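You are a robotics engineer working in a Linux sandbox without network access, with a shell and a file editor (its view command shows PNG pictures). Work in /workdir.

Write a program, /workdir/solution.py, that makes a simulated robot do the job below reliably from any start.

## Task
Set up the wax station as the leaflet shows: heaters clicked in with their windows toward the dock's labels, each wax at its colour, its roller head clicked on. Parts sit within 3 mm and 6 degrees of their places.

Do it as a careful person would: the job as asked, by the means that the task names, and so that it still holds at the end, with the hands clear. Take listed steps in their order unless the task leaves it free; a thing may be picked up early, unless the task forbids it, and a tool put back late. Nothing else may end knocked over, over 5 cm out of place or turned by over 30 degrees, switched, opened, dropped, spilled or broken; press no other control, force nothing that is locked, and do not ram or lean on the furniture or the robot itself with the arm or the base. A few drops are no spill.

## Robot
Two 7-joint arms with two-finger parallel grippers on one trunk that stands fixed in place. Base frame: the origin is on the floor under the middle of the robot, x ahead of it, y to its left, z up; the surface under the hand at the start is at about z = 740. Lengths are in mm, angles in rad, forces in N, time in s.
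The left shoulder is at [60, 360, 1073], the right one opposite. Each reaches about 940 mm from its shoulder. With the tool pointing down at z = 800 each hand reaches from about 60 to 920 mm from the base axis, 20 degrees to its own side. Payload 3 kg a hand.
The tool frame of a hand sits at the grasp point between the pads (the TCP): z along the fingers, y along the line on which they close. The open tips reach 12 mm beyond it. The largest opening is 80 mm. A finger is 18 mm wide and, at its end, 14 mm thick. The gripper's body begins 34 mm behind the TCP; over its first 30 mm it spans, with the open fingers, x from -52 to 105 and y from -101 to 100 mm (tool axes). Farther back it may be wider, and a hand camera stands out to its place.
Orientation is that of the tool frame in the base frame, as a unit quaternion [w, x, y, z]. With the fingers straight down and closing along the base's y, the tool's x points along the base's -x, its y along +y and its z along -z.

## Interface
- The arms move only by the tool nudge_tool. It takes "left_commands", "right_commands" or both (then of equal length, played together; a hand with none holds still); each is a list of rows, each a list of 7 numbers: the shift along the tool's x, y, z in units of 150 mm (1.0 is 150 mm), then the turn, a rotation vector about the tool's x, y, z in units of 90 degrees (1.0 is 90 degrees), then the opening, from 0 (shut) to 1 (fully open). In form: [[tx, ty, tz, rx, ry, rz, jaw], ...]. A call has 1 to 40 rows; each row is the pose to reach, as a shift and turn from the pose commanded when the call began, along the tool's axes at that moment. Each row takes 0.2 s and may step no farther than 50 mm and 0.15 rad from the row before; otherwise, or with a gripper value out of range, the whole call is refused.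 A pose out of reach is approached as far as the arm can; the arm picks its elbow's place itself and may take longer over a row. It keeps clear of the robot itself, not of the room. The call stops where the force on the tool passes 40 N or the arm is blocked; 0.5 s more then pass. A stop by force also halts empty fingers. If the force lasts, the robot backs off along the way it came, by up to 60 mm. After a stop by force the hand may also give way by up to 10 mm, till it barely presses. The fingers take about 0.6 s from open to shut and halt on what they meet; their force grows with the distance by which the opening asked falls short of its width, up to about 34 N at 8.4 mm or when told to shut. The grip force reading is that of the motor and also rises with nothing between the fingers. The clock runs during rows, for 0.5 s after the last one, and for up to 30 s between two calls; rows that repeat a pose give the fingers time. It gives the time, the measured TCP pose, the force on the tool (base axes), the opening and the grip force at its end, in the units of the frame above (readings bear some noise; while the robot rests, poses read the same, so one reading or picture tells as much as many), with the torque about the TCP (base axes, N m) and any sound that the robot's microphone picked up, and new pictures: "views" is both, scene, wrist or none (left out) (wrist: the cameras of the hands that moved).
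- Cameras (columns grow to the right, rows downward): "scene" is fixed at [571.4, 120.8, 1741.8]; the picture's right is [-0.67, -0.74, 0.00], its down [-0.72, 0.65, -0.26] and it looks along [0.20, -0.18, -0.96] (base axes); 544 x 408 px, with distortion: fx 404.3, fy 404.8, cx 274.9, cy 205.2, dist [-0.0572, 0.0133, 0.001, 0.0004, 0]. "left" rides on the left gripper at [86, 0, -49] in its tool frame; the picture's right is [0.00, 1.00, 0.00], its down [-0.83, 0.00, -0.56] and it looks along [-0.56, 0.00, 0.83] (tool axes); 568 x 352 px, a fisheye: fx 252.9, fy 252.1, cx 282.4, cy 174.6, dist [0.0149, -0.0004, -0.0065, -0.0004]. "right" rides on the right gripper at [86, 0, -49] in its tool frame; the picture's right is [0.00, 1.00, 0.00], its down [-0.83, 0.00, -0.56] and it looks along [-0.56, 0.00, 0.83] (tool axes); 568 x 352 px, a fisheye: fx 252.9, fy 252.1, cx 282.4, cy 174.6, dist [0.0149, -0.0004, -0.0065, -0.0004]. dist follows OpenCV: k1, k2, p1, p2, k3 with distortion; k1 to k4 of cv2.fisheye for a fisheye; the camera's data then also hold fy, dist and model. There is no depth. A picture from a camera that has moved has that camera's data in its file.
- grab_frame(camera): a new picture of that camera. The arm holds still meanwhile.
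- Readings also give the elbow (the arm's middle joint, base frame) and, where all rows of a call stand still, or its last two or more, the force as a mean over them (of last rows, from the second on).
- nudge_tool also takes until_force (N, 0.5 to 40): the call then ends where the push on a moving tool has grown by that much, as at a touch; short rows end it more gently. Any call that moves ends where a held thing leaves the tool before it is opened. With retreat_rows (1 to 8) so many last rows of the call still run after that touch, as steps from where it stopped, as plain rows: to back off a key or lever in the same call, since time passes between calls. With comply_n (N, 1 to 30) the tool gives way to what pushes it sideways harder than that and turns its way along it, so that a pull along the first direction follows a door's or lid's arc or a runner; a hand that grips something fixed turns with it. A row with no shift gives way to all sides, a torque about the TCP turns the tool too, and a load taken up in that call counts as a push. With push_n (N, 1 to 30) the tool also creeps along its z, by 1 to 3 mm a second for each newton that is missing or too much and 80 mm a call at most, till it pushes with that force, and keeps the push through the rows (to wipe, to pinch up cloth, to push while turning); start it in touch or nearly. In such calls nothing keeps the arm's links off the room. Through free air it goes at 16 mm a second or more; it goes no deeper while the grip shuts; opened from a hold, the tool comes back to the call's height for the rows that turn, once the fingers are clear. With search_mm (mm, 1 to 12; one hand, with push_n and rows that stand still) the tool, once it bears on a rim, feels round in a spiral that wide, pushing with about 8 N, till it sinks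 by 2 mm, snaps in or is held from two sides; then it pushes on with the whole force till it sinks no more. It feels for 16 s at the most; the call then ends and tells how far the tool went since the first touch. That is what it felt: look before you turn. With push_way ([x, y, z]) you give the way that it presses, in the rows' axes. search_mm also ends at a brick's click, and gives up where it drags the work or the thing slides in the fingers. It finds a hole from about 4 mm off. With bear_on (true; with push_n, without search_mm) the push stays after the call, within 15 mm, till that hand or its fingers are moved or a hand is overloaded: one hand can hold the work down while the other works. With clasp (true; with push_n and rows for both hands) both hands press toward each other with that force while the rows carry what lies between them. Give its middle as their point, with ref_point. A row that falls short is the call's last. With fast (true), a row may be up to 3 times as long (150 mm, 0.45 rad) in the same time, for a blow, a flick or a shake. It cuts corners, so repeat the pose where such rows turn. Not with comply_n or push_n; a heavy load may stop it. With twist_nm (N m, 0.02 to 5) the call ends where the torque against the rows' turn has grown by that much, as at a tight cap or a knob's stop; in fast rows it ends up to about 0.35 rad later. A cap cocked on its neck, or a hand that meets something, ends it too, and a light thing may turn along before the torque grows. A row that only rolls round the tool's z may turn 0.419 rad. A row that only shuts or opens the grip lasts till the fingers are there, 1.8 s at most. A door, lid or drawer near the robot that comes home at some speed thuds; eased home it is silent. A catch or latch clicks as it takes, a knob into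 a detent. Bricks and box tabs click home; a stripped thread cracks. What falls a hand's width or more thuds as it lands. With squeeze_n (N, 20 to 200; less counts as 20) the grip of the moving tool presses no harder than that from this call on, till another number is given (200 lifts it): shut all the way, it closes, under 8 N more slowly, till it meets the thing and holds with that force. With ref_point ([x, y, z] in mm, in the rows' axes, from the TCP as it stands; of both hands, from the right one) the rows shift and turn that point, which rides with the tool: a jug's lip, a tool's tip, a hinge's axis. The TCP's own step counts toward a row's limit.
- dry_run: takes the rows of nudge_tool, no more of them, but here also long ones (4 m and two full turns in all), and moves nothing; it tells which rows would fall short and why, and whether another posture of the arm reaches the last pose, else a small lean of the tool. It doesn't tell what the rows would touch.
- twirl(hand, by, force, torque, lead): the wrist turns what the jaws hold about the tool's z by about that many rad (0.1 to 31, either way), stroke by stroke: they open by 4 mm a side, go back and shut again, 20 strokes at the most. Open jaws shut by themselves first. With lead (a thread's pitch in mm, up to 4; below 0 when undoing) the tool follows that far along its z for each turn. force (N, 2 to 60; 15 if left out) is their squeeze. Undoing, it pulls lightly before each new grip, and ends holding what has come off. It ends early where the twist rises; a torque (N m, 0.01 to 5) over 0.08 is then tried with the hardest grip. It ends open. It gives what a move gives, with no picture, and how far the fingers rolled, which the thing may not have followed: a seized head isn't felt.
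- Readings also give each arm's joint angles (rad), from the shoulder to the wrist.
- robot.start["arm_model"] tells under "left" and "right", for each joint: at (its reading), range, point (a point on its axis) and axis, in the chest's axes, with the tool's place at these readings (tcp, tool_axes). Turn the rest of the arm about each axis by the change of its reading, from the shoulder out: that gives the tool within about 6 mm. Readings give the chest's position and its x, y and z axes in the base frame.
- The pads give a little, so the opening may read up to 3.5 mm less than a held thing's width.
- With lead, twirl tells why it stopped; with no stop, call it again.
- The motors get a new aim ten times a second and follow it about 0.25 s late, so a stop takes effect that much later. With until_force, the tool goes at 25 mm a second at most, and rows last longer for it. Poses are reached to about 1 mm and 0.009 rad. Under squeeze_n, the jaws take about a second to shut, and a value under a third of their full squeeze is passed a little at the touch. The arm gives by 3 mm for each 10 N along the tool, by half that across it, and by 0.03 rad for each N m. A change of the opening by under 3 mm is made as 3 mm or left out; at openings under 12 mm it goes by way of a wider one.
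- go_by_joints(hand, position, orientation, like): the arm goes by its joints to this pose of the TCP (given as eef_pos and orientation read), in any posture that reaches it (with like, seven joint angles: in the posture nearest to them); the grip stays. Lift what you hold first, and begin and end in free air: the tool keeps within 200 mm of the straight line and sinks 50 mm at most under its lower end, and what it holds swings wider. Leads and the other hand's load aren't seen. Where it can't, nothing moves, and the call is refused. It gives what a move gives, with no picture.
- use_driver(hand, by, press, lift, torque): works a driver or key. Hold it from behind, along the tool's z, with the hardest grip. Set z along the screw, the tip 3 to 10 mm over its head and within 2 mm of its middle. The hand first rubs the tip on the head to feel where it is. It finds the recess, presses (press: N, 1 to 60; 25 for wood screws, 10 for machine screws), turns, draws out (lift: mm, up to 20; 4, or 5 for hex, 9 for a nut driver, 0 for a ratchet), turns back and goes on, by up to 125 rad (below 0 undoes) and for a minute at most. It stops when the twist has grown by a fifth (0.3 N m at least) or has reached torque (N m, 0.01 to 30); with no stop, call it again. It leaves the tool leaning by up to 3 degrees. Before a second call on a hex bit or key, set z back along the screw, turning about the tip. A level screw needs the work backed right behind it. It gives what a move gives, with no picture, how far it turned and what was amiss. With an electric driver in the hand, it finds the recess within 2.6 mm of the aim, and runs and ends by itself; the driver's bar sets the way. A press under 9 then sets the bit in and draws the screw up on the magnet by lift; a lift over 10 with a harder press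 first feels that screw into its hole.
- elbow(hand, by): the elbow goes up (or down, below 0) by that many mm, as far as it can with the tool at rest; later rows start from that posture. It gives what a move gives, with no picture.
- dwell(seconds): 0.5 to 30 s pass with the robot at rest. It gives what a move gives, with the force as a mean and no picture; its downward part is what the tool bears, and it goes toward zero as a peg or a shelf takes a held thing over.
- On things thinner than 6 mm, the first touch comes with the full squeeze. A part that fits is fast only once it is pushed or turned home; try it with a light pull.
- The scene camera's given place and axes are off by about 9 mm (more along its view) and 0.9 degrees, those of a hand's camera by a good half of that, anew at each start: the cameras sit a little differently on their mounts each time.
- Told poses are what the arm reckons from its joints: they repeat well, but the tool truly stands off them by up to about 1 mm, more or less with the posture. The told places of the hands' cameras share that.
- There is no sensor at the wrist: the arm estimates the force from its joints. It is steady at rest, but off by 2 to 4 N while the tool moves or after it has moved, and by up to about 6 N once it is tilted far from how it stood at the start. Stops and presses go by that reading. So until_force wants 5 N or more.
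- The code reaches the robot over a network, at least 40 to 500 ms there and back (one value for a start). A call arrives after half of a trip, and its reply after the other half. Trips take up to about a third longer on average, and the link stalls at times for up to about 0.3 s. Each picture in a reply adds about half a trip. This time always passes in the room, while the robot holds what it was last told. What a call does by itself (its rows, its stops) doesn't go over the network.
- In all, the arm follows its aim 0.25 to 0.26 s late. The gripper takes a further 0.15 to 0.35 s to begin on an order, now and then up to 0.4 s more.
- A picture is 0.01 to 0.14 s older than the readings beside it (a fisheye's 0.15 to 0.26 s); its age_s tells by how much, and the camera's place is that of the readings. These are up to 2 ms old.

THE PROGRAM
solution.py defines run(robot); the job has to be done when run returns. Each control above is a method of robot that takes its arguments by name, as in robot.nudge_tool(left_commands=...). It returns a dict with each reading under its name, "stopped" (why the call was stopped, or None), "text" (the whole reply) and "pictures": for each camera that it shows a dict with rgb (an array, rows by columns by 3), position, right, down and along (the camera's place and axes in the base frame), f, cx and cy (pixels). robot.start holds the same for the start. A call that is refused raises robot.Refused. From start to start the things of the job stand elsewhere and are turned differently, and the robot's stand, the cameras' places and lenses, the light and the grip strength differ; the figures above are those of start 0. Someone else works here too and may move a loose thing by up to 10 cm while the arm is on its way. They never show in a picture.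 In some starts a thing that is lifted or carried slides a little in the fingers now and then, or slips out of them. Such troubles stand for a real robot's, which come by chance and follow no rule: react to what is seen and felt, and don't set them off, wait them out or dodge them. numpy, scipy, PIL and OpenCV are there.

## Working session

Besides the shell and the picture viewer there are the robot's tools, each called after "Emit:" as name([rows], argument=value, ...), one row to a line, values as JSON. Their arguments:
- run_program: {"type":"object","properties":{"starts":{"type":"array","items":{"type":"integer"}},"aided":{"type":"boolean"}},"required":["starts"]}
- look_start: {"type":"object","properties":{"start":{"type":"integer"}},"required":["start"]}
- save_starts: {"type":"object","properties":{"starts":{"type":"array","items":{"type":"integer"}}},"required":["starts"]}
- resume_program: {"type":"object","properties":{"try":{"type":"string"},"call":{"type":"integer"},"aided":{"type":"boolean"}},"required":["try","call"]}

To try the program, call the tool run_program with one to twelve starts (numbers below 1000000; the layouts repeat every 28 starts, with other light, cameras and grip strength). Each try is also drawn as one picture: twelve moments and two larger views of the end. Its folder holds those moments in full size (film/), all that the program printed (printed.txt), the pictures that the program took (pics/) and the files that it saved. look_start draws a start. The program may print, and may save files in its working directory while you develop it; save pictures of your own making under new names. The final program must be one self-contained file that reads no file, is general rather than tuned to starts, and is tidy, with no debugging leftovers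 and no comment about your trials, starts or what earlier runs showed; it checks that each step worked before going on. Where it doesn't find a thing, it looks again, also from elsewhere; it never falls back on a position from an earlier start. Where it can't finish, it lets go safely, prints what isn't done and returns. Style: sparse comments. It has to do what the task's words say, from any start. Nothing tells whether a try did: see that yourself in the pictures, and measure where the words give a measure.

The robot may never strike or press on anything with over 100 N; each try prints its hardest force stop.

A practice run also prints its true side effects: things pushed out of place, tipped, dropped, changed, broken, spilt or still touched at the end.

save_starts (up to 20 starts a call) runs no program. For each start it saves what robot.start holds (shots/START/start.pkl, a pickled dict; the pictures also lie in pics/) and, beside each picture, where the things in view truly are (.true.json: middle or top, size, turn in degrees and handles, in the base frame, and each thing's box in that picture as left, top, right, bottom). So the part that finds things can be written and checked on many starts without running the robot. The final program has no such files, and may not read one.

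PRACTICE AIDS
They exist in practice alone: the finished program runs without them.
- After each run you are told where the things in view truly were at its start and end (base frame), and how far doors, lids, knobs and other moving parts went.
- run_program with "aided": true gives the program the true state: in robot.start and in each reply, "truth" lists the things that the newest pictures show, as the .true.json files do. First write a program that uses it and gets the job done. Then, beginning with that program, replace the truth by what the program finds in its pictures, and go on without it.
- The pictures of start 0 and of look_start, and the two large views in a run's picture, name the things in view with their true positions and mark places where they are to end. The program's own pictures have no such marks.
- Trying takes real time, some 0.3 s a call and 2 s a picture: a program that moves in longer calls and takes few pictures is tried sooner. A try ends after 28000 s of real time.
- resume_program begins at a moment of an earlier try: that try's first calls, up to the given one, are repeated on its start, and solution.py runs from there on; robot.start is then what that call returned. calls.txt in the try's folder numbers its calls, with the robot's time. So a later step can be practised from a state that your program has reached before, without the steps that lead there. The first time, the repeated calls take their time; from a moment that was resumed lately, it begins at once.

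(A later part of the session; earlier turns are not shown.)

```bash
cd /workdir; dev/lg 036_start12 400 | grep -v '^    ' | awk '/===== head green/{c++} c==1' | awk '/===== cover/{exit} {print}' | sed 's/roller //g' | cut -c1-175 | head -70
```

```text
===== head green
 CHECKPOINT 495
plan green head right c0.0 az 0 t 40^ L632 -> az 0 t 40^ L676 h18 SEAT
 before grip green head 0.78 shown 1.00 moved [0.7 2.7 0. ] at [654.3 150.7 762. ] yaw -90 tilt 0 | true-me [0.7 -0.7 -0. ] yaw -90 tilt 0
 before grip green head 0.87 shown 1.00 moved [0.2 -0.6 0. ] at [654.5 150. 762. ] yaw -90 tilt 0 | true-me [0.5 -0. -0. ] yaw -90 tilt 0
 DROPPED green head 9 18 [756.2 40.9 830.6]
SETBACK the green head slipped out at [771.5 24.2 829.9]
SETBACK the green head slipped out
 CHECKPOINT 509
 confirm cover 0.70 at [724.2 119.4 772.1] yaw 85 tilt 0 | true-me [0.8 2.6 -0.1] yaw -96 tilt 0
 confirm cover 0.63 at [734.4 27.7 772.1] yaw 88 tilt 0 | true-me [0.6 2.3 -0.1] yaw -93 tilt 0
 confirm cover 0.68 at [708.6 -76.3 772.1] yaw 85 tilt 0 | true-me [1.4 2.3 -0.1] yaw -94 tilt 0
search green head 0.60 at [671.1 60.7 759.1] yaw 46 tilt 108 | true-me [1.9 2.3 -1.1] yaw -134 tilt 108
 oriented [0. 0.] at [671.1 60.7 759.1] yaw 46 tilt 108 | true-me [1.9 2.3 -1.1] yaw -134 tilt 108
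plan green head right c27.8 az -52 t 7^ L660 -> az -90 t 25^ L648 h7 to [760.1 -246.9 759.2] lying skew 15
 before grip green head 0.85 shown 1.00 moved [0.9 3.1 -0.4] at [672.1 64. 758.6] yaw -133 tilt 109 | true-me [0.9 -1. -0.6] yaw -134 tilt 108
 before grip green head 0.76 shown 1.00 moved [0.5 -1. 0.6] at [672.6 63. 759.1] yaw -133 tilt 109 | true-me [0.4 -0. -1.1] yaw -134 tilt 108
 doubt cover 0.00 0.60
 in hand green head 0.50 0.54 change [0.1 -0.6 0.1] [0. -0.1 0.1] at [760.4 -260.4 781.1] yaw -180 tilt 90 | true-me [0.6 1.4 -0.1] yaw -179 tilt 66
 CHECKPOINT 536
plan green head right c4.5 az 90 t 35v L627 -> az 100 t 55^ L614 h16 to [700.2 -260.9 748.1] up skew 0
 before grip green head 0.19 shown 1.00 moved [-0.4 -3.7 2.6] at [759.7 -264.5 761.1] yaw 180 tilt 93 | true-me [0.3 -3.5 -3.1] yaw -179 tilt 108
SETBACK things aren't where they were
 CHECKPOINT 542
search green head 0.70 at [759.7 -267.3 757.4] yaw 1 tilt 109 | true-me [0.3 -0.7 0.6] yaw -179 tilt 108
 oriented [0. 0.] at [759.7 -267.3 757.4] yaw 1 tilt 109 | true-me [0.3 -0.7 0.6] yaw -179 tilt 108
plan green head right c12.5 az 88 t 4v L624 -> az -90 t 15^ L638 h9 to [760.1 -246.9 759.2] lying skew 0
 before grip green head 0.84 shown 1.00 moved [0.3 -0.5 1. ] at [760.1 -267.6 758.1] yaw -180 tilt 111 | true-me [-0.1 -0.4 -0.1] yaw -179 tilt 108
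 before grip green head 0.88 shown 1.00 moved [-0.5 -0.2 0. ] at [759.5 -268. 758.7] yaw -179 tilt 108 | true-me [0.5 0. -0.7] yaw -179 tilt 108
 in hand green head 0.95 0.95 change [0.4 0.4 0.3] [-0. 0.2 -0.1] at [759.1 -260.3 779.6] yaw 180 tilt 90 | true-me [-0.1 -0.7 -0.6] yaw 180 tilt 90
 CHECKPOINT 567
plan green head right c4.5 az 90 t 35v L627 -> az 100 t 55^ L614 h16 to [700.2 -260.9 748.1] up skew 0
plan green head right c12.2 az 90 t 5v L625 -> az 60 t 5v L618 h12 to [767.1 -248.7 759.2] lying skew 0
 before grip green head 0.47 shown 1.00 moved [1.2 -6.4 1. ] at [761.3 -267.2 759.7] yaw 180 tilt 92 | true-me [-1.3 -0.8 -1.7] yaw -179 tilt 108
 before grip green head 0.88 shown 1.00 moved [-0.4 2.1 2.9] at [761. -264.4 758.8] yaw -180 tilt 108 | true-me [-0. 0.4 -0.8] yaw 180 tilt 108
 in hand green head 0.86 0.93 change [0.4 0.2 0. ] [0. 0.2 -0.1] at [759.1 -259.2 780. ] yaw 150 tilt 90 | true-me [-0.1 -0.8 -0. ] yaw 150 tilt 89
 CHECKPOINT 586
plan green head right c4.5 az 60 t 35v L577 -> az 100 t 55^ L614 h16 to [700.2 -260.9 748.1] up skew 0
 before grip green head 0.56 shown 1.00 moved [-1.6 -5.3 1.3] at [758.4 -266. 759.8] yaw 150 tilt 93 | true-me [0.6 1. -1.8] yaw 150 tilt 108
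 before grip green head 0.56 shown 1.00 moved [0.4 1.2 1.5] at [759. -264.7 759.5] yaw 150 tilt 100 | true-me [-0. -0.3 -1.5] yaw 150 tilt 108
SETBACK the green head wasn't gripped
 CHECKPOINT 596
search green head 0.72 at [759.6 -264.2 758.9] yaw -30 tilt 107 | true-me [-0.6 -0.8 -0.9] yaw 150 tilt 108
 oriented [0. 0.] at [759.6 -264.2 758.9] yaw -30 tilt 107 | true-me [-0.6 -0.8 -0.9] yaw 150 tilt 108
plan green head right c12.8 az 24 t 3v L618 -> az -90 t 15^ L638 h9 to [760.1 -246.9 759.2] lying skew 0
 before grip green head 0.83 shown 1.00 moved [-0.3 -1. 0.3] at [759.4 -265. 758.8] yaw 150 tilt 109 | true-me [-0.4 0. -0.8] yaw 150 tilt 108
 before grip green head 0.88 shown 1.00 moved [0.1 0.7 0.3] at [759.4 -264.4 759.3] yaw 150 tilt 108 | true-me [-0.4 -0.6 -1.3] yaw 150 tilt 108
 in hand green head 0.95 0.95 change [0.4 0.1 0.8] [-0. 0.1 -0.1] at [760.3 -260.9 779.8] yaw -180 tilt 90 | true-me [-0.3 -1.1 -0.8] yaw -180 tilt 90
 CHECKPOINT 621
plan green head right c4.5 az 90 t 35v L627 -> az 100 t 55^ L614 h16 to [700.2 -260.9 748.1] up skew 0
plan green head right c12.2 az 90 t 5v L625 -> az 60 t 5v L618 h12 to [767.1 -248.7 759.2] lying skew 0
 before grip green head 0.50 shown 1.00 moved [0.3 -5.6 0.1] at [760.6 -266.4 758.7] yaw -180 tilt 92 | true-me [-0.6 -1.6 -0.7] yaw -179 tilt 108
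 before grip green head 0.89 shown 1.00 moved [-0.4 1.8 3.8] at [760.2 -264. 758.9] yaw -180 tilt 107 | true-me [-0.2 -0. -0.9] yaw -180 tilt 108
 in hand green head 0.91 0.92 change [0.4 1.4 -0.3] [0. 0.1 0. ] at [760. -260.1 778.8] yaw 150 tilt 90 | true-me [-0. -0.9 -0.8] yaw 150 tilt 91
 CHECKPOINT 638
plan green head right c4.5 az 60 t 35v L577 -> az 100 t 55^ L614 h16 to [700.2 -260.9 748.1] up skew 0
plan green head right c12.2 az 60 t 5v L618 -> az 60 t 5v L618 h12 to [767.1 -248.7 759.2] lying skew 0
 before grip green head 0.51 shown 1.00 moved [-2.1 -5.4 0.5] at [758.1 -266.2 759.1] yaw 150 tilt 93 | true-me [0.9 1.2 -1.1] yaw 150 tilt 108
 before grip green head 0.86 shown 1.00 moved [0.8 1.6 3.9] at [759.2 -264. 759.3] yaw 150 tilt 108 | true-me [-0.2 0. -1.3] yaw 150 tilt 108
 in hand green head 0.88 0.91 change [0.3 0.4 0.6] [0. 0.1 -0.1] at [759.6 -260.2 779.3] yaw 150 tilt 90 | true-me [-0.6 0.2 0.7] yaw 150 tilt 89
 CHECKPOINT 655
plan green head right c4.5 az 60 t 35v L577 -> az 100 t 55^ L614 h16 to [700.2 -260.9 748.1] up skew 0
plan green head right c12.2 az 60 t 5v L618 -> az 60 t 5v L618 h12 to [767.1 -248.7 759.2] lying skew 0
 before grip green head 0.84 shown 1.00 moved [0.3 -0.9 0.5] at [760.6 -261.7 759.5] yaw 151 tilt 91 | true-me [0.4 -0.3 -0.5] yaw 151 tilt 90
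 before grip green head 0.87 shown 1.00 moved [-0.3 0.3 0.4] at [760.3 -261.4 760. ] yaw 151 tilt 90 | true-me [0.7 -0.6 -1. ] yaw 151 tilt 90
 in hand green head 0.84 0.91 change [0.4 0.1 0.1] [0. 0.2 -0.1] at [759.6 -259.8 779.4] yaw 150 tilt 90 | true-me [-0.6 -0.2 0.6] yaw 150 tilt 89
 CHECKPOINT 672
plan green head right c4.5 az 60 t 35v L577 -> az 100 t 55^ L614 h16 to [700.2 -260.9 748.1] up skew 0
plan green head right c12.2 az 60 t 5v L618 -> az 60 t 5v L618 h12 to [767.1 -248.7 759.2] lying skew 0
 before grip green head 0.47 shown 1.00 moved [-2.8 -5.3 0.5] at [757.4 -266.1 759.1] yaw 150 tilt 92 | true-me [0.6 1.1 -1.1] yaw 150 tilt 108
```

```bash
cd /workdir; grep -h "search.*head.*true-me\|before grip.*head.*true-me" runs/02[245]*/fine.txt runs/036*/fine.txt | awk '{c=""; for(i=1;i<=NF;i++) if($i=="roller") c=$(i-1); print c, $NF}' | grep -v " 0$" | sort | uniq -c | sort -k2,2 -k3,3n | awk '{printf "%s:%s×%s ", $2,$3,$1}'; echo; for k in heater wax cover bottle; do echo -n "$k "; grep -h "search.*$k.*true-me" runs/02[245]*/fine.txt runs/036*/fine.txt | awk '{print $NF}' | sort -n | uniq -c | awk '{printf "%s×%s ", $2,$1}'; echo; done; sed -n 1,9p dev/src/30_find.py; dev/ev 036_start10 120 | head -60
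```

```text
green:90×47 green:108×82 green:132×3 green:180×3 yellow:108×90 yellow:180×6 
heater 0×90 50×5 53×1 56×2 63×1 90×56 121×1 
wax 0×73 64×1 69×1 90×39 
cover 0×168 32×1 35×3 46×2 47×1 64×1 90×27 95×1 180×33 
bottle 0×60 90×7 


# ---------------------------------------------------------------- finding shapes by their colours

UPRIGHT = [np.eye(3)]
ON_FACE, ON_BACK, ON_SIDE, ON_TOP = turn(X, 90), turn(X, -90), turn(Y, 90), turn(X, 180)
TOPPLED = {"heater": [ON_FACE, ON_BACK, ON_SIDE], "wax": [ON_FACE, ON_SIDE], "bottle": [ON_FACE],
           "head": [ON_FACE, turn(X, 118), ON_SIDE], "cover": [ON_FACE, ON_SIDE, ON_TOP]}

===== heater green
!! the heater slipped out at [725 165 866]
search heater 0.63 at [722 139 802] yaw -79 tilt 129 | err [0 0 -0] yaw -79 tilt 53
search cover 0.69 at [742 71 772] yaw 97 tilt 0 | err [-0 -0 -0] yaw -83 tilt 0
plan heater left c5 az -5 t 40^ L530 -> az 0 t 40^ L706 h86 SEAT
===== heater yellow
 DROPPED heater 3 9 [845 237 812]
!! the heater slipped out at [838 214 812]
search heater 0.50 at [921 246 764] yaw -91 tilt 90 | err [-1 0 1] yaw -91 tilt 90
plan heater left c1 az 100 t 7^ L632 -> az -70 t 45v L545 h78 to [730 204 748] up skew 0
plan heater left c0 az 20 t 40^ L518 -> az -0 t 40^ L648 h86 SEAT
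===== heater pink
!! no way was found 
search heater 0.49 at [920 248 763] yaw 89 tilt 91 | err [-0 -1 2] yaw -91 tilt 90
!! no way was found 
search heater 0.59 at [920 246 765 ] yaw 89 tilt 91 | err [-0 0 1 ] yaw -91 tilt 90
!! no way was found 
search heater 0.61 at [919 246 767] yaw -91 tilt 90 | err [0 0 -1] yaw -91 tilt 90
!! no way was found 
===== head yellow
 DROPPED yellow head 3 15 [682 71 830]
!! the yellow head slipped out at [700 78 831]
search yellow head 0.69 at [674 70 762 ] yaw 94 tilt 0 | err [-0 -0 0 ] yaw -86 tilt 0
search cover 0.56 at [737 10 772] yaw 94 tilt 0 | err [-0 0 -0] yaw -87 tilt 0
plan yellow head left c4 az-176 t 5v L615 -> az 40 t 5v L596 h20 to [745 294 748] up skew 0
!! things aren't where they were
search cover 0.49 at [742 71 772] yaw 97 tilt 0 | err [-0 -0 -0] yaw -83 tilt 0
plan yellow head left c4 az-175 t 5^ L614 -> az 40 t 5^ L596 h20 to [745 294 748] up skew 0
search yellow head 0.61 at [734 120 757] yaw -161 tilt 110 | err [0 0 0] yaw -160 tilt 108
plan yellow head left c23 az -72 t 26v L595 -> az -30 t 5v L595 h12 to [697 62 759] lying skew 0
plan yellow head left c8 az -30 t 35v L531 -> az-100 t 55^ L661 h16 to [745 294 748] up skew 0
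!! things aren't where they were
search yellow head 0.53 at [681 72 757] yaw -120 tilt 110 | err [-0 -0 0] yaw -120 tilt 108
plan yellow head right c22 az -23 t 26^ L640 -> az -30 t 5^ L672 h12 to [697 62 759] lying skew 0
plan yellow head right c15 az -30 t 35v L645 -> az 20 t 55^ L708 h16 to [655 294 748] up skew 0
!! things aren't where they were
search yellow head 0.65 at [682 72 757] yaw -120 tilt 109 | err [-0 -0 0] yaw -120 tilt 108
plan yellow head right c21 az -31 t 24^ L651 -> az -30 t 5^ L672 h12 to [697 62 759] lying skew 0
plan yellow head left c18 az -30 t 35v L531 -> az-100 t 55^ L661 h16 to [745 294 748] up skew 15
!! things aren't where they were
search yellow head 0.67 at [680 72 751] yaw -120 tilt 108 | err [0 -0 6] yaw -120 tilt 108
NOTE shove yellow head left [703 111 769 ] [675 64 769 ] [0 0 -1 ]
!! no way was found 
search yellow head 0.71 at [652 36 756] yaw -131 tilt 107 | err [-1 -0 1] yaw -131 tilt 108
plan yellow head right c21 az -38 t 22^ L616 -> az -30 t 5^ L672 h12 to [697 62 759] lying skew 0
!! things aren't where they were
search yellow head 0.72 at [682 72 756] yaw -120 tilt 108 | err [-0 0 1] yaw -120 tilt 108
plan yellow head right c21 az -32 t 23^ L654 -> az -30 t 5^ L672 h12 to [697 62 759] lying skew 0
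!! things aren't where they were
===== cover green
 DROPPED cover 16 21 [730 -199 851]
search cover 0.56 at [743 -236 760] yaw 20 tilt 90 | err [0 0 2] yaw -161 tilt 90
plan cover left c6 az -86 t 25v L641 -> az -70 t 25v L552 h46 to [715 204 748] up skew 0
!! things aren't where they were
search cover 0.62 at [742 72 772] yaw 98 tilt 0 | err [-0 -1 -0] yaw -83 tilt 0
plan cover left c7 az -87 t 25v L643 -> az-110 t 25v L602 h46 to [700 144 748] up skew 0
!! things aren't where they were
search cover 0.46 at [737 10 772] yaw 89 tilt 0 | err [-0 1 -0] yaw -87 tilt 0
search cover 0.38 at [743 70 772] yaw 98 tilt 0 | err [-1 0 -0] yaw -83 tilt 0
plan cover right c8 az 98 t 25v L695 -> az 70 t 25v L656 h46 to [685 144 748] up skew 0
```

```bash
cd /workdir; wc -l dev/src/*; cat dev/build.sh; diff -r dev/src dev/src_035 && echo same
```

```text
  228 dev/src/10_geom.py
  303 dev/src/20_vision.py
  356 dev/src/30_find.py
  196 dev/src/40_arm.py
  325 dev/src/50_plan.py
  604 dev/src/60_job.py
 2012 total
#!/bin/bash
# build.sh [final | extra python lines / files / runs/X/state_N.pk ...]
cd /workdir
if [ "$1" = final ]; then cat dev/src/*.py | grep -v '#DBG' > solution.py; else cat dev/src/*.py dev/debug.py > solution.py
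for a in "$@"; do case "$a" in *.pk) n=${a##*_}; echo "RESUME=(${n%.pk},'$(base64 -w0 $a)')";; *.py) cat "$a";; *) echo "$a";; esac >> solution.py; done; fi
python3 -m py_compile solution.py && wc -l solution.py
same
```

```bash
cd /workdir; cat dev/src/10_geom.py dev/src/20_vision.py
```

```text
"""Sets up the wax station: heaters, waxes, roller heads, covers and oil, in the leaflet's order.

Poses are 4 x 4 matrices in the base frame, in mm. A part's own frame has its origin in the
middle of its foot, x along its width, z up, and its front toward -y.
"""
import collections
import contextlib
import functools
import itertools

import cv2
import numpy as np
from scipy.ndimage import maximum_filter1d
from scipy.optimize import least_squares
from scipy.spatial import ConvexHull
from scipy.spatial.transform import Rotation

X, Y, Z = np.eye(3)


# ---------------------------------------------------------------- poses

def pose(rotation=None, at=(0, 0, 0)):
    T = np.eye(4)
    if rotation is not None:
        T[:3, :3] = rotation
    T[:3, 3] = at
    return T


def turn(axis, degrees):
    return Rotation.from_rotvec(np.radians(degrees) * np.asarray(axis, float)).as_matrix()


def inverse(T):
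    return pose(T[:3, :3].T, -T[:3, :3].T @ T[:3, 3])


def apply(T, points):
    return np.asarray(points, float) @ T[:3, :3].T + T[:3, 3]


def shifted(T, by):
    return pose(T[:3, :3], T[:3, 3] + by)


def twist(six):
    return pose(Rotation.from_rotvec(six[3:]).as_matrix(), six[:3])


def untwist(T):
    return np.r_[T[:3, 3], Rotation.from_matrix(T[:3, :3]).as_rotvec()]


def degrees_between(A, B):
    return np.degrees(np.arccos(np.clip((np.trace(A[:3, :3].T @ B[:3, :3]) - 1) / 2, -1, 1)))


def heading(vector):
    return np.degrees(np.arctan2(vector[1], vector[0]))


def wrapped(degrees, period=360.0):
    return (degrees + period / 2) % period - period / 2


def unit(v):
    return v / (np.linalg.norm(v, axis=-1, keepdims=True) + 1e-12)


def box_corners(low, high):
    return np.array(list(itertools.product(*zip(low, high))), float)


def grid(low, high, pitch):
    """Points on the level z = 0."""
    return np.array(list(itertools.product(np.arange(low[0], high[0], pitch),
                                           np.arange(low[1], high[1], pitch), [0.0])))


# ---------------------------------------------------------------- shapes

COLOURS = ["green", "pink", "red", "yellow", "blue", "purple", "white", "pale", "clear", "shade"]


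def ring(width, depth, radius, at=(0, 0, 0), axes=(X, Y), steps=4):
    """A rounded rectangle, counter-clockwise about axes[0] x axes[1]."""
    points = []
    for k, (sx, sy) in enumerate(((1, 1), (-1, 1), (-1, -1), (1, -1))):
        for a in np.radians(90 * k + np.linspace(0, 90, steps + 1)):
            u = sx * (width / 2 - radius) + radius * np.cos(a)
            v = sy * (depth / 2 - radius) + radius * np.sin(a)
            points.append(np.asarray(at) + u * axes[0] + v * axes[1])
    return np.array(points)


def loft(*sections, steps=4):
    """Corners of a solid with the sections (height, width, depth, corner radius)."""
    return np.vstack([ring(w, d, r, (0, 0, z), steps=steps) for z, w, d, r in sections])


class Solid:
    """A convex piece of a shape."""

    def __init__(self, corners, colour, weight=1.0):
        hull = ConvexHull(corners)
        self.corners = corners[hull.vertices]
        self.planes = np.unique(hull.equations.round(4), axis=0)
        self.colour, self.weight = colour, weight

    def outside(self, points):
        return (points @ self.planes[:, :3].T + self.planes[:, 3]).max(-1)

    def span(self, eye, points):
        """Where the rays from the eye (0) to the points (1) enter and leave the solid."""
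        start = self.planes[:, :3] @ eye + self.planes[:, 3]
        rate = (points - eye) @ self.planes[:, :3].T
        rate[np.abs(rate) < 1e-9] = 1e-9
        t = -start / rate
        return np.where(rate < 0, t, -np.inf).max(1), np.where(rate > 0, t, np.inf).min(1)


class Mark:
    """An outline on a face of a shape, with the given colour inside it."""

    def __init__(self, points, normal, colour, weight=1.0):
        self.points, self.normal, self.colour, self.weight = points, normal, colour, weight


class Shape:
    def __init__(self, kind, colour, solids, marks=()):
        self.kind, self.colour, self.solids, self.marks = kind, colour, solids, marks
        corners = np.vstack([solid.corners for solid in solids])
        self.low, self.high = corners.min(0), corners.max(0)
        self.size, self.middle = self.high - self.low, (self.high + self.low) / 2
        self.box = np.array([(self.low, self.high)])
        self.corners = corners[ConvexHull(corners).vertices]
        self.paint = self.painted_points()

    def outside(self, points):
        return np.min([solid.outside(points) for solid in self.solids], axis=0)

    def painted_points(self, count=700):
        """Points all over the surface, with their normals and colours."""
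        random = np.random.default_rng(0)
        hulls = [ConvexHull(solid.corners) for solid in self.solids]
        faces = np.vstack([hull.points[hull.simplices] for hull in hulls])
        normals = np.vstack([hull.equations[:, :3] for hull in hulls])
        plain = [solid.colour for solid, hull in zip(self.solids, hulls) for _ in hull.simplices]
        areas = np.linalg.norm(np.cross(faces[:, 1] - faces[:, 0], faces[:, 2] - faces[:, 0]), axis=1)
        chosen = random.choice(len(faces), count, p=areas / areas.sum())
        points = np.einsum("nk,nki->ni", random.dirichlet((1, 1, 1), count), faces[chosen])
        normals = normals[chosen]
        colours = np.array([COLOURS.index(self.colour_at(p, normal, plain[k]))
                            for p, normal, k in zip(points, normals, chosen)])
        keep = (self.outside(points + normals) > 0.5) & (colours != COLOURS.index("shade"))
        if self.kind == "cover":
            keep &= normals[:, 2] > -0.9
        return points[keep], normals[keep], colours[keep]

    def colour_at(self, point, normal, plain):
        for mark in self.marks:
            low, high = mark.points.min(0) - 1, mark.points.max(0) + 1
            if normal @ mark.normal > 0.9 and np.all((low <= point) & (point <= high)):
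                return mark.colour
        return plain


SLOT_X = {"yellow": -105.0, "pink": -30.0, "green": 45.0, "blue": 115.0}
SLOT_Y, DOCK_TOP = 4.4, 36.0
WAXES = {"yellow": "honey", "pink": "rose", "green": "aloe"}


def dock_shape():
    marks = []
    for colour, x in SLOT_X.items():
        marks.append(Mark(ring(57.8, 21, 6, (x, -32, DOCK_TOP)), Z, colour))
        size = (35.2, 35.2, 17.6) if colour == "blue" else (61.4, 37.6, 7)
        marks.append(Mark(ring(*size, (x, SLOT_Y, DOCK_TOP), steps=6), Z, "shade"))
    body = loft((0, 299.3, 99.2, 15.5), (34.5, 299.3, 99.2, 15.5), (36, 297, 97, 14))
    return Shape("dock", "purple", [Solid(body, "purple", 0.3)], marks)


def heater_shape():
    body = loft((0, 59.6, 35.8, 5.3), (100, 59.6, 35.8, 5.3))
    mouth = Mark(ring(50.2, 25.3, 3, (0, 0, 100)), Z, "shade")
    window = Mark(ring(11.4, 50.3, 5.7, (0, -18, 63), (X, Z)), -Y, "shade", 0.5)
    return Shape("heater", "pale", [Solid(body, "pale")], [mouth, window])


def wax_shape(colour):
    body = loft((0, 49.2, 24.2, 2.6), (107.6, 49.2, 24.2, 2.6))
    neck = loft((107.6, 36.6, 13, 2), (116, 36.6, 13, 2))
    labels = [Mark(ring(40.2, 31, 0.5, (0, 12.1 * side, 19.5), (-side * X, Z), 1), side * Y, "white")
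              for side in (-1, 1)]
    return Shape("wax", colour, [Solid(body, colour), Solid(neck, colour)], labels)


def head_shape(colour, roller):
    body = loft((0, 46.4, 22.1, 3.5), (12.3, 46.4, 22.1, 3.5), (19.2, min(roller + 6, 45), 12.5, 1))
    wheel = np.vstack([ring(11, 11, 5.5, (x, 0, 22.3), (Y, Z)) for x in (-roller / 2, roller / 2)])
    return Shape("head", colour, [Solid(body, colour), Solid(wheel, "white")])


def cover_shape():
    body = loft((0, 55.8, 30.6, 4.7), (46, 55.8, 30.6, 4.7), (48, 52, 26.6, 2.7))
    rim = [Mark(ring(55.8, 30.6, 4.7), -Z, "clear"), Mark(ring(52.4, 27.2, 3), -Z, "shade", 0.5)]
    return Shape("cover", "clear", [Solid(body, "clear")], rim)


def bottle_shape():
    bands = ((((0, 32), (2, 34.4), (24, 34.4)), "blue"), (((24, 34.4), (70, 34.4)), "white"),
             (((70, 34.4), (84, 34.4), (94, 19)), "blue"), (((94, 20.6), (112, 20.6)), "white"))
    return Shape("bottle", "blue", [
        Solid(loft(*[(z, d, d, d / 2) for z, d in sections], steps=6), colour)
        for sections, colour in bands])


DOCK, HEATER, COVER, BOTTLE = dock_shape(), heater_shape(), cover_shape(), bottle_shape()
TRAY = Shape("tray", "red", [Solid(loft((0, 92, 82, 8), (24, 100, 90, 10)), "red")])
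BOARD = Shape("board", "shade", [Solid(loft((-8, 650, 340, 14), (0, 650, 340, 14)), "shade")])
WAX = {colour: wax_shape(colour) for colour in WAXES}
HEAD = {colour: head_shape(colour, roller)
        for colour, roller in (("yellow", 40.2), ("pink", 24.8), ("green", 14))}

# In the dock's frame: the board under it, and the stretch of the table where things may be.
BOARD_AT = pose(at=(0, -85, 0))
WORKTOP = np.array([(-470.0, -275.0), (560.0, 120.0)])


# ---------------------------------------------------------------- pictures

MOUNT = pose(np.c_[Y, turn(Y, -34.2) @ -X, turn(Y, -34.2) @ Z], (86, 0, -49))

# For each colour, the mix of R, G and B that rises on entering it.
TINTS = {
    "green": (-0.8, 1.6, -0.8), "pink": (1.3, -1.2, -0.1), "yellow": (0.8, 0.3, -1.1),
    "blue": (-1.2, 0.1, 1.1), "purple": (0.7, -1.7, 1.0), "white": (0.3, 0.3, 0.4),
    "pale": (0.3, 0.3, 0.4), "shade": (-0.33, -0.34, -0.33), "clear": (0.6, 0.7, 0.7),
    "red": (1.3, -0.8, -0.5),
}
# Hue with its spread, then the least and the most saturation.
HUES = {"green": (114, 35, 0.25, 2), "pink": (-9, 22, 0.2, 0.56), "red": (4, 18, 0.5, 2),
        "yellow": (38, 17, 0.38, 2), "blue": (205, 25, 0.24, 2), "purple": (280, 32, 0.1, 0.5)}


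class Camera:
    def __init__(self):
        self.error = np.eye(4)


class View:
    def __init__(self, picture, camera, opening):
        self.camera, self.opening = camera, opening
        self.smooth = cv2.GaussianBlur(picture["rgb"].astype(np.float32), (0, 0), 0.7)
        axes = np.c_[picture["right"], picture["down"], picture["along"]]
        self.told = pose(Rotation.from_matrix(axes).as_matrix(), picture["position"])
        self.tool = self.told @ inverse(MOUNT)
        self.focal = np.array([picture["f"], picture["fy"]])
        self.centre = np.array([picture["cx"], picture["cy"]])
        self.dist = np.array(picture["dist"])
        self.grey, self.colours, self.mask = None, None, None
        self.balance(None)

    @property
    def pose(self):
        return self.told @ self.camera.error

    def bend(self, angle):
        return angle * np.polyval(np.r_[self.dist[::-1], 1], angle * angle)

    def project(self, points):
        T = self.pose
        c = (points - T[:3, 3]) @ T[:3, :3]
        r = np.hypot(c[..., 0], c[..., 1]) + 1e-9
        scale = self.bend(np.minimum(np.arctan2(r, c[..., 2]), 1.5)) / r
        return self.centre + self.focal * c[..., :2] * scale[..., None]

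    def rays(self, pixels):
        q = (np.asarray(pixels, float) - self.centre) / self.focal
        r = np.linalg.norm(q, axis=-1, keepdims=True) + 1e-9
        angle = r
        for _ in range(4):
            angle = angle - (self.bend(angle) - r)
        return np.concatenate([q / r * np.sin(angle), np.cos(angle)], -1) @ self.pose[:3, :3].T

    def on_level(self, pixels, z):
        eye, rays = self.pose[:3, 3], self.rays(pixels)
        return eye + rays * ((z - eye[2]) / np.minimum(rays[..., 2:], -1e-3))

    def draw(self, mask, corners, value):
        """Fills the outline of a convex piece, which the lens bends."""
        between = (corners[:, None] + corners[None]).reshape(-1, 3) / 2
        cv2.fillConvexPoly(mask, cv2.convexHull(self.project(between).round().astype(np.int32)), value)

    def balance(self, dock):
        """Masks the hand and reads the colours, with the dark board as their measure."""
        self.mask = np.zeros(self.smooth.shape[:2], np.uint8)
        cv2.circle(self.mask, tuple(self.centre.astype(int).tolist()), 272, 1, -1)
        for corners in hand_outline(self.opening):
            self.draw(self.mask, apply(self.tool, corners), 0)
        self.mask[:3] = self.mask[-3:] = self.mask[:, :3] = self.mask[:, -3:] = 0
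        colours = self.smooth[self.mask > 0][::40]
        low, high = 10, 35
        if dock is not None:
            pixels = self.project(apply(dock @ BOARD_AT, grid(BOARD.low + 10, BOARD.high - 10, 10)))
            if self.shows(pixels).sum() > 100:
                colours, low, high = sample(self.smooth, pixels[self.shows(pixels)]), 15, 70
        colours = colours[np.argsort(colours.sum(1))]
        self.grey = np.median(colours[len(colours) * low // 100:len(colours) * high // 100], 0) + 1
        self.colours = colour_maps(self.smooth / self.grey)
        if dock is not None:
            pixels = np.dstack(np.mgrid[:self.mask.shape[0]:4, :self.mask.shape[1]:4][::-1])
            ground = apply(inverse(dock), self.on_level(pixels, dock[2, 3]))[..., :2]
            beyond = np.any((ground < WORKTOP[0]) | (ground > WORKTOP[1]), -1)
            beyond = cv2.resize(beyond.astype(np.uint8), self.mask.shape[::-1]) > 0
            self.colours[beyond, len(HUES):] = np.minimum(self.colours[beyond, len(HUES):], 0.5)

    def shows(self, pixels):
        return sample(self.mask, pixels, cv2.INTER_NEAREST) > 0


def ramp(value, middle, width):
    return np.clip(0.5 + (value - middle) / width, 0, 1)


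def colour_maps(rgb):
    """How much each pixel looks like each of COLOURS, from 0 to 1."""
    hue, saturation, _ = np.moveaxis(cv2.cvtColor(rgb, cv2.COLOR_RGB2HSV), 2, 0)
    light = rgb.mean(2) + 0.01
    warm = (rgb[..., 0] - rgb[..., 2]) / light
    greenish = (rgb[..., 1] - (rgb[..., 0] + rgb[..., 2]) / 2) / light
    maps = [ramp(spread - np.abs(wrapped(hue - middle)), 0, 8) * ramp(saturation, least, 0.06)
            * ramp(-saturation, -most, 0.06) * ramp(light, 0.45, 0.2)
            for middle, spread, least, most in HUES.values()]
    plain = ramp(0.078 - np.abs(greenish), 0, 0.04)
    whiteness = (light + 6 * np.clip(warm, 0, 0.1)) * ramp(-saturation, -0.3, 0.1)
    white, pale = ramp(whiteness, 1.65, 0.3), ramp(whiteness, 1.3, 0.6)
    around = np.where((plain > 0.5) & (saturation < 0.12), light, 1).astype(np.float32)
    around = cv2.resize(cv2.blur(around, (5, 5)), None, fx=0.25, fy=0.25)
    around = cv2.morphologyEx(around, cv2.MORPH_OPEN, np.ones((25, 25), np.uint8))
    around = cv2.resize(cv2.blur(around, (9, 9)), light.shape[::-1])
    clear = ramp(light / np.maximum(around, 0.95), 1.25, 0.25) * ramp(-np.abs(warm), -0.09, 0.05)
    maps += [white * plain, pale * plain, clear * plain * ramp(-light, -2.3, 0.4), ramp(-light, -1.3, 0.4)]
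    return np.dstack([like.astype(np.float16) for like in maps])


def sample(image, pixels, how=cv2.INTER_LINEAR):
    flat = np.asarray(pixels, np.float32).reshape(-1, 2)
    if not len(flat):
        return np.zeros(pixels.shape[:-1] + image.shape[2:], image.dtype)
    padded = np.resize(flat, (-(-len(flat) // 256), 256, 2))
    values = cv2.remap(image, padded, None, how, borderValue=0)
    return values.reshape((-1,) + image.shape[2:])[:len(flat)].reshape(
        pixels.shape[:-1] + image.shape[2:])


def hand_outline(opening):
    """What the hand's camera sees of the hand, as convex pieces in the tool frame."""
    pieces = [box_corners((-25, y, -45), (25, y + 20, -32)) for y in range(-100, 100, 20)]
    for side in (-1, 1):
        for low, high in (((-10, 0, -8), (10, 16, 13)), ((-11, 4, -22), (11, 23, -6)),
                          ((-12, 6, -36), (12, 29, -20))):
            pieces.append((box_corners(low, high) + Y * opening / 2) * (1, side, 1))
    return pieces


# ---------------------------------------------------------------- fitting shapes to edges

def along_outline(points, eye, spacing):
    """Evenly spaced points on a closed outline, as seen from the eye, and their tangents."""
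    ends = np.roll(points, -1, 0)
    seen = np.linalg.norm(unit(ends - eye) - unit(points - eye), axis=1)
    total = np.r_[0, np.cumsum(seen)]
    stops = np.arange(spacing / 2, total[-1], spacing)
    k = np.searchsorted(total, stops, "right") - 1
    share = ((stops - total[k]) / seen[k])[:, None]
    return points[k] + share * (ends[k] - points[k]), unit(ends[k] - points[k])


def outline(shape, eye, spacing):
    """A shape's visible edges: points, outward normals, tints and weights, in its own frame."""
    found = []
    for solid in shape.solids:
        inner = solid.corners.mean(0)
        look = unit(inner - eye)
        across = unit(np.cross(look, (0.31, 0.89, 0.33)))
        rays = solid.corners - eye
        flat = rays @ np.c_[across, np.cross(look, across)] / np.maximum(rays @ look, 1)[:, None]
        hull = cv2.convexHull(flat.astype(np.float32), returnPoints=False)[:, 0]
        found.append((solid, inner, *along_outline(solid.corners[hull], eye, spacing)))
    for mark in shape.marks:
        inner = mark.points.mean(0)
        if unit(eye - inner) @ mark.normal > min(0.2, np.linalg.norm(eye - inner) / 2000):
            found.append((mark, inner, *along_outline(mark.points, eye, spacing)))
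    edges = []
    for source, inner, points, tangents in found:
        keep = np.ones(len(points), bool)
        for solid in shape.solids:
            if solid is not source:
                enter, leave = solid.span(eye, points)
                merges = isinstance(source, Solid) and solid.colour == source.colour
                keep &= (enter >= leave) | ((enter > 0.99) & (not merges))
        normals = unit(np.cross(tangents, points - eye))
        normals *= np.sign(np.sum(normals * (points - inner), 1))[:, None]
        rest = np.tile(np.r_[TINTS[source.colour], source.weight], (len(points), 1))
        edges.append(np.c_[points, normals, rest][keep])
    edges = np.vstack(edges)
    return edges[:, :3], edges[:, 3:6], edges[:, 6:9], edges[:, 9]


def hidden(eye, points, things, see_through=("cover",), margin=1.0):
    """Which points the things, each (shape, pose), hide from the eye."""
    covered = np.zeros(len(points), bool)
    for shape, T in things:
        if shape.kind in see_through:
            continue
        back = inverse(T)
        start, rays = apply(back, eye), (points - eye) @ back[:3, :3].T + 1e-9
        a, b = (shape.low - margin - start) / rays, (shape.high + margin - start) / rays
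        enter, leave = np.minimum(a, b).max(1), np.maximum(a, b).min(1)
        slack = (2 + 2 * margin) / np.linalg.norm(rays, axis=1)
        covered |= (enter < leave) & (leave > 0) & (enter < 1 - slack)
    return covered


class Edges:
    """Where a picture shows the edges of posed shapes, as offsets along the edges' normals."""

    def __init__(self, view, group, reach, others=()):
        eye = view.pose[:3, 3]
        columns = []
        for k, (shape, T) in enumerate(group):
            points, normals, tints, weights = outline(shape, apply(inverse(T), eye), 0.01)
            points, normals = apply(T, points), normals @ T[:3, :3].T
            keep = ~hidden(eye, points, [*group[:k], *group[k + 1:], *others])
            columns.append(np.c_[points, normals, tints, weights][keep])
        table = np.vstack(columns)
        pixels = view.project(table[:, :3])
        step = view.project(table[:, :3] + table[:, 3:6]) - pixels
        keep = view.shows(pixels + 2 * unit(step)) & view.shows(pixels - 2 * unit(step))
        table, self.pixels, step = table[keep], pixels[keep], step[keep]
        self.points, self.normals, self.trust = table[:, :3], table[:, 3:6], table[:, 9]
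        self.scale, self.way = np.linalg.norm(step, axis=1), unit(step)
        self.offset, self.strength = self.search(view, table[:, 6:9], reach)

    def search(self, view, tints, reach):
        stops = np.arange(-reach - 1.5, reach + 1.51, 0.5)
        lines = self.pixels[:, None] + stops[:, None] * self.way[:, None]
        side = 1.2 * self.way[:, None, ::-1] * (1, -1)
        colours = sum(sample(view.smooth, lines + k * side) for k in (-1, 0, 1)) / 3
        fall = (colours[:, :-4] - colours[:, 4:]) * (90 / view.grey)
        stops = stops[2:-2]
        size = np.linalg.norm(fall, axis=2)
        strength = np.maximum(np.einsum("nsc,nc->ns", fall, tints), 0) + 0.15 * size
        a, b, c = strength[:, :-2], strength[:, 1:-1], strength[:, 2:]
        stops = stops[1:-1]
        peaks = (b >= a) & (b > c) & view.shows(lines[:, 3:-3])
        merit = np.where(peaks, b * np.exp(-0.7 * (stops / reach) ** 2), 0)
        rows, best = np.arange(len(merit)), merit.argmax(1)
        a, b, c = a[rows, best], b[rows, best], c[rows, best]
        offset = stops[best] + 0.25 * np.clip((a - c) / np.minimum(a - 2 * b + c, -1e-6), -1, 1)
        return offset, np.where(peaks[rows, best], b, 0)

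    def firmness(self):
        return self.trust * np.clip((self.strength - 5) / 15, 0, 1)


Fit = collections.namedtuple("Fit", "motion support length information")


def fit(group, views, frame, slack, reaches=(10, 6, 4, 3, 2, 2), others=()):
    """Moves a rigid group of (shape, pose) onto the edges in the views.

    slack tells how far it may shift (mm) along and turn (degrees) about the axes of frame.
    Gives the motion, the share of its edges that were found, their length in the pictures and
    the motion's information matrix.
    """
    prior = np.diag(np.r_[slack[:3], np.radians(slack[3:])] ** -2.0)
    change, motion, information, support = np.zeros(6), np.eye(4), prior, 0.0
    for reach in reaches:
        moved = [(shape, motion @ T) for shape, T in group]
        seen = [Edges(view, moved, reach, others) for view in views]
        points, normals, scale, offset, firm, trust = (np.concatenate(column) for column in zip(*[
            (e.points, e.normals, e.scale, e.offset, e.firmness(), e.trust) for e in seen]))
        if len(points) < 8:
            return Fit(motion, 0.0, 0.0, prior)
        origin = apply(motion, frame[:3, 3])
        J = np.c_[normals @ frame[:3, :3], np.cross(points - origin, normals) @ frame[:3, :3]]
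        J *= scale[:, None]
        step = np.zeros(6)
        for width in reach * np.array([0.8, 0.5, 0.35, 0.25]):
            weight = firm / (1 + ((offset - J @ step) / width) ** 2) ** 2 / (0.5 + width) ** 2
            information = J.T @ (J * weight[:, None]) + prior
            step = np.linalg.solve(information, J.T @ (weight * offset) - prior @ change)
        change = change + step
        motion = frame @ twist(change) @ inverse(frame)
        support = np.sum(firm * np.exp(-((offset - J @ step) / 1.2) ** 2)) / np.sum(trust)
    return Fit(motion, support, np.sum(trust), information)


def calibrate(views, dock, height_doubt):
    """Finds the dock's pose and the hand cameras' mounting errors from many views of the dock."""
    cameras = list(dict.fromkeys(view.camera for view in views))
    wobble = np.diag(np.r_[[0.4] * 3, [0.0012] * 3] ** 2)
    for reaches in ((18, 12, 8, 5, 3), (5, 3, 2, 2)):
        sights = []
        for view in views:
            frame = shifted(dock, Z * DOCK_TOP)
            found = fit([(DOCK, dock)], [view], frame, (15, 15, 15, 2, 2, 4), reaches)
            if found.support > 0.4:
                root = np.linalg.inv(np.linalg.cholesky(np.linalg.inv(found.information) + wobble))
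                sights.append((view, inverse(view.pose) @ found.motion @ frame, root))

        def misses(x):
            top = shifted(dock, Z * DOCK_TOP) @ twist(x[:6])
            errors = x[6:].reshape(-1, 6)
            rows = [x[:6] / (50, 50, height_doubt, 0.001, 0.001, 0.1),
                    (errors / (5, 5, 5, 0.008, 0.008, 0.008)).ravel()]
            for view, seen, root in sights:
                error = twist(errors[cameras.index(view.camera)])
                rows.append(root @ untwist(inverse(top) @ view.told @ error @ seen))
            return np.concatenate(rows)

        x = np.zeros(6 + 6 * len(cameras))
        x = least_squares(misses, x, loss="soft_l1", f_scale=2.0, x_scale="jac").x
        top = shifted(dock, Z * DOCK_TOP) @ twist(x[:6])
        dock = pose(turn(Z, heading(top[:3, 0])), top[:3, 3] - Z * DOCK_TOP)
        for camera, error in zip(cameras, x[6:].reshape(-1, 6)):
            camera.error = twist(error)
    return dock
```

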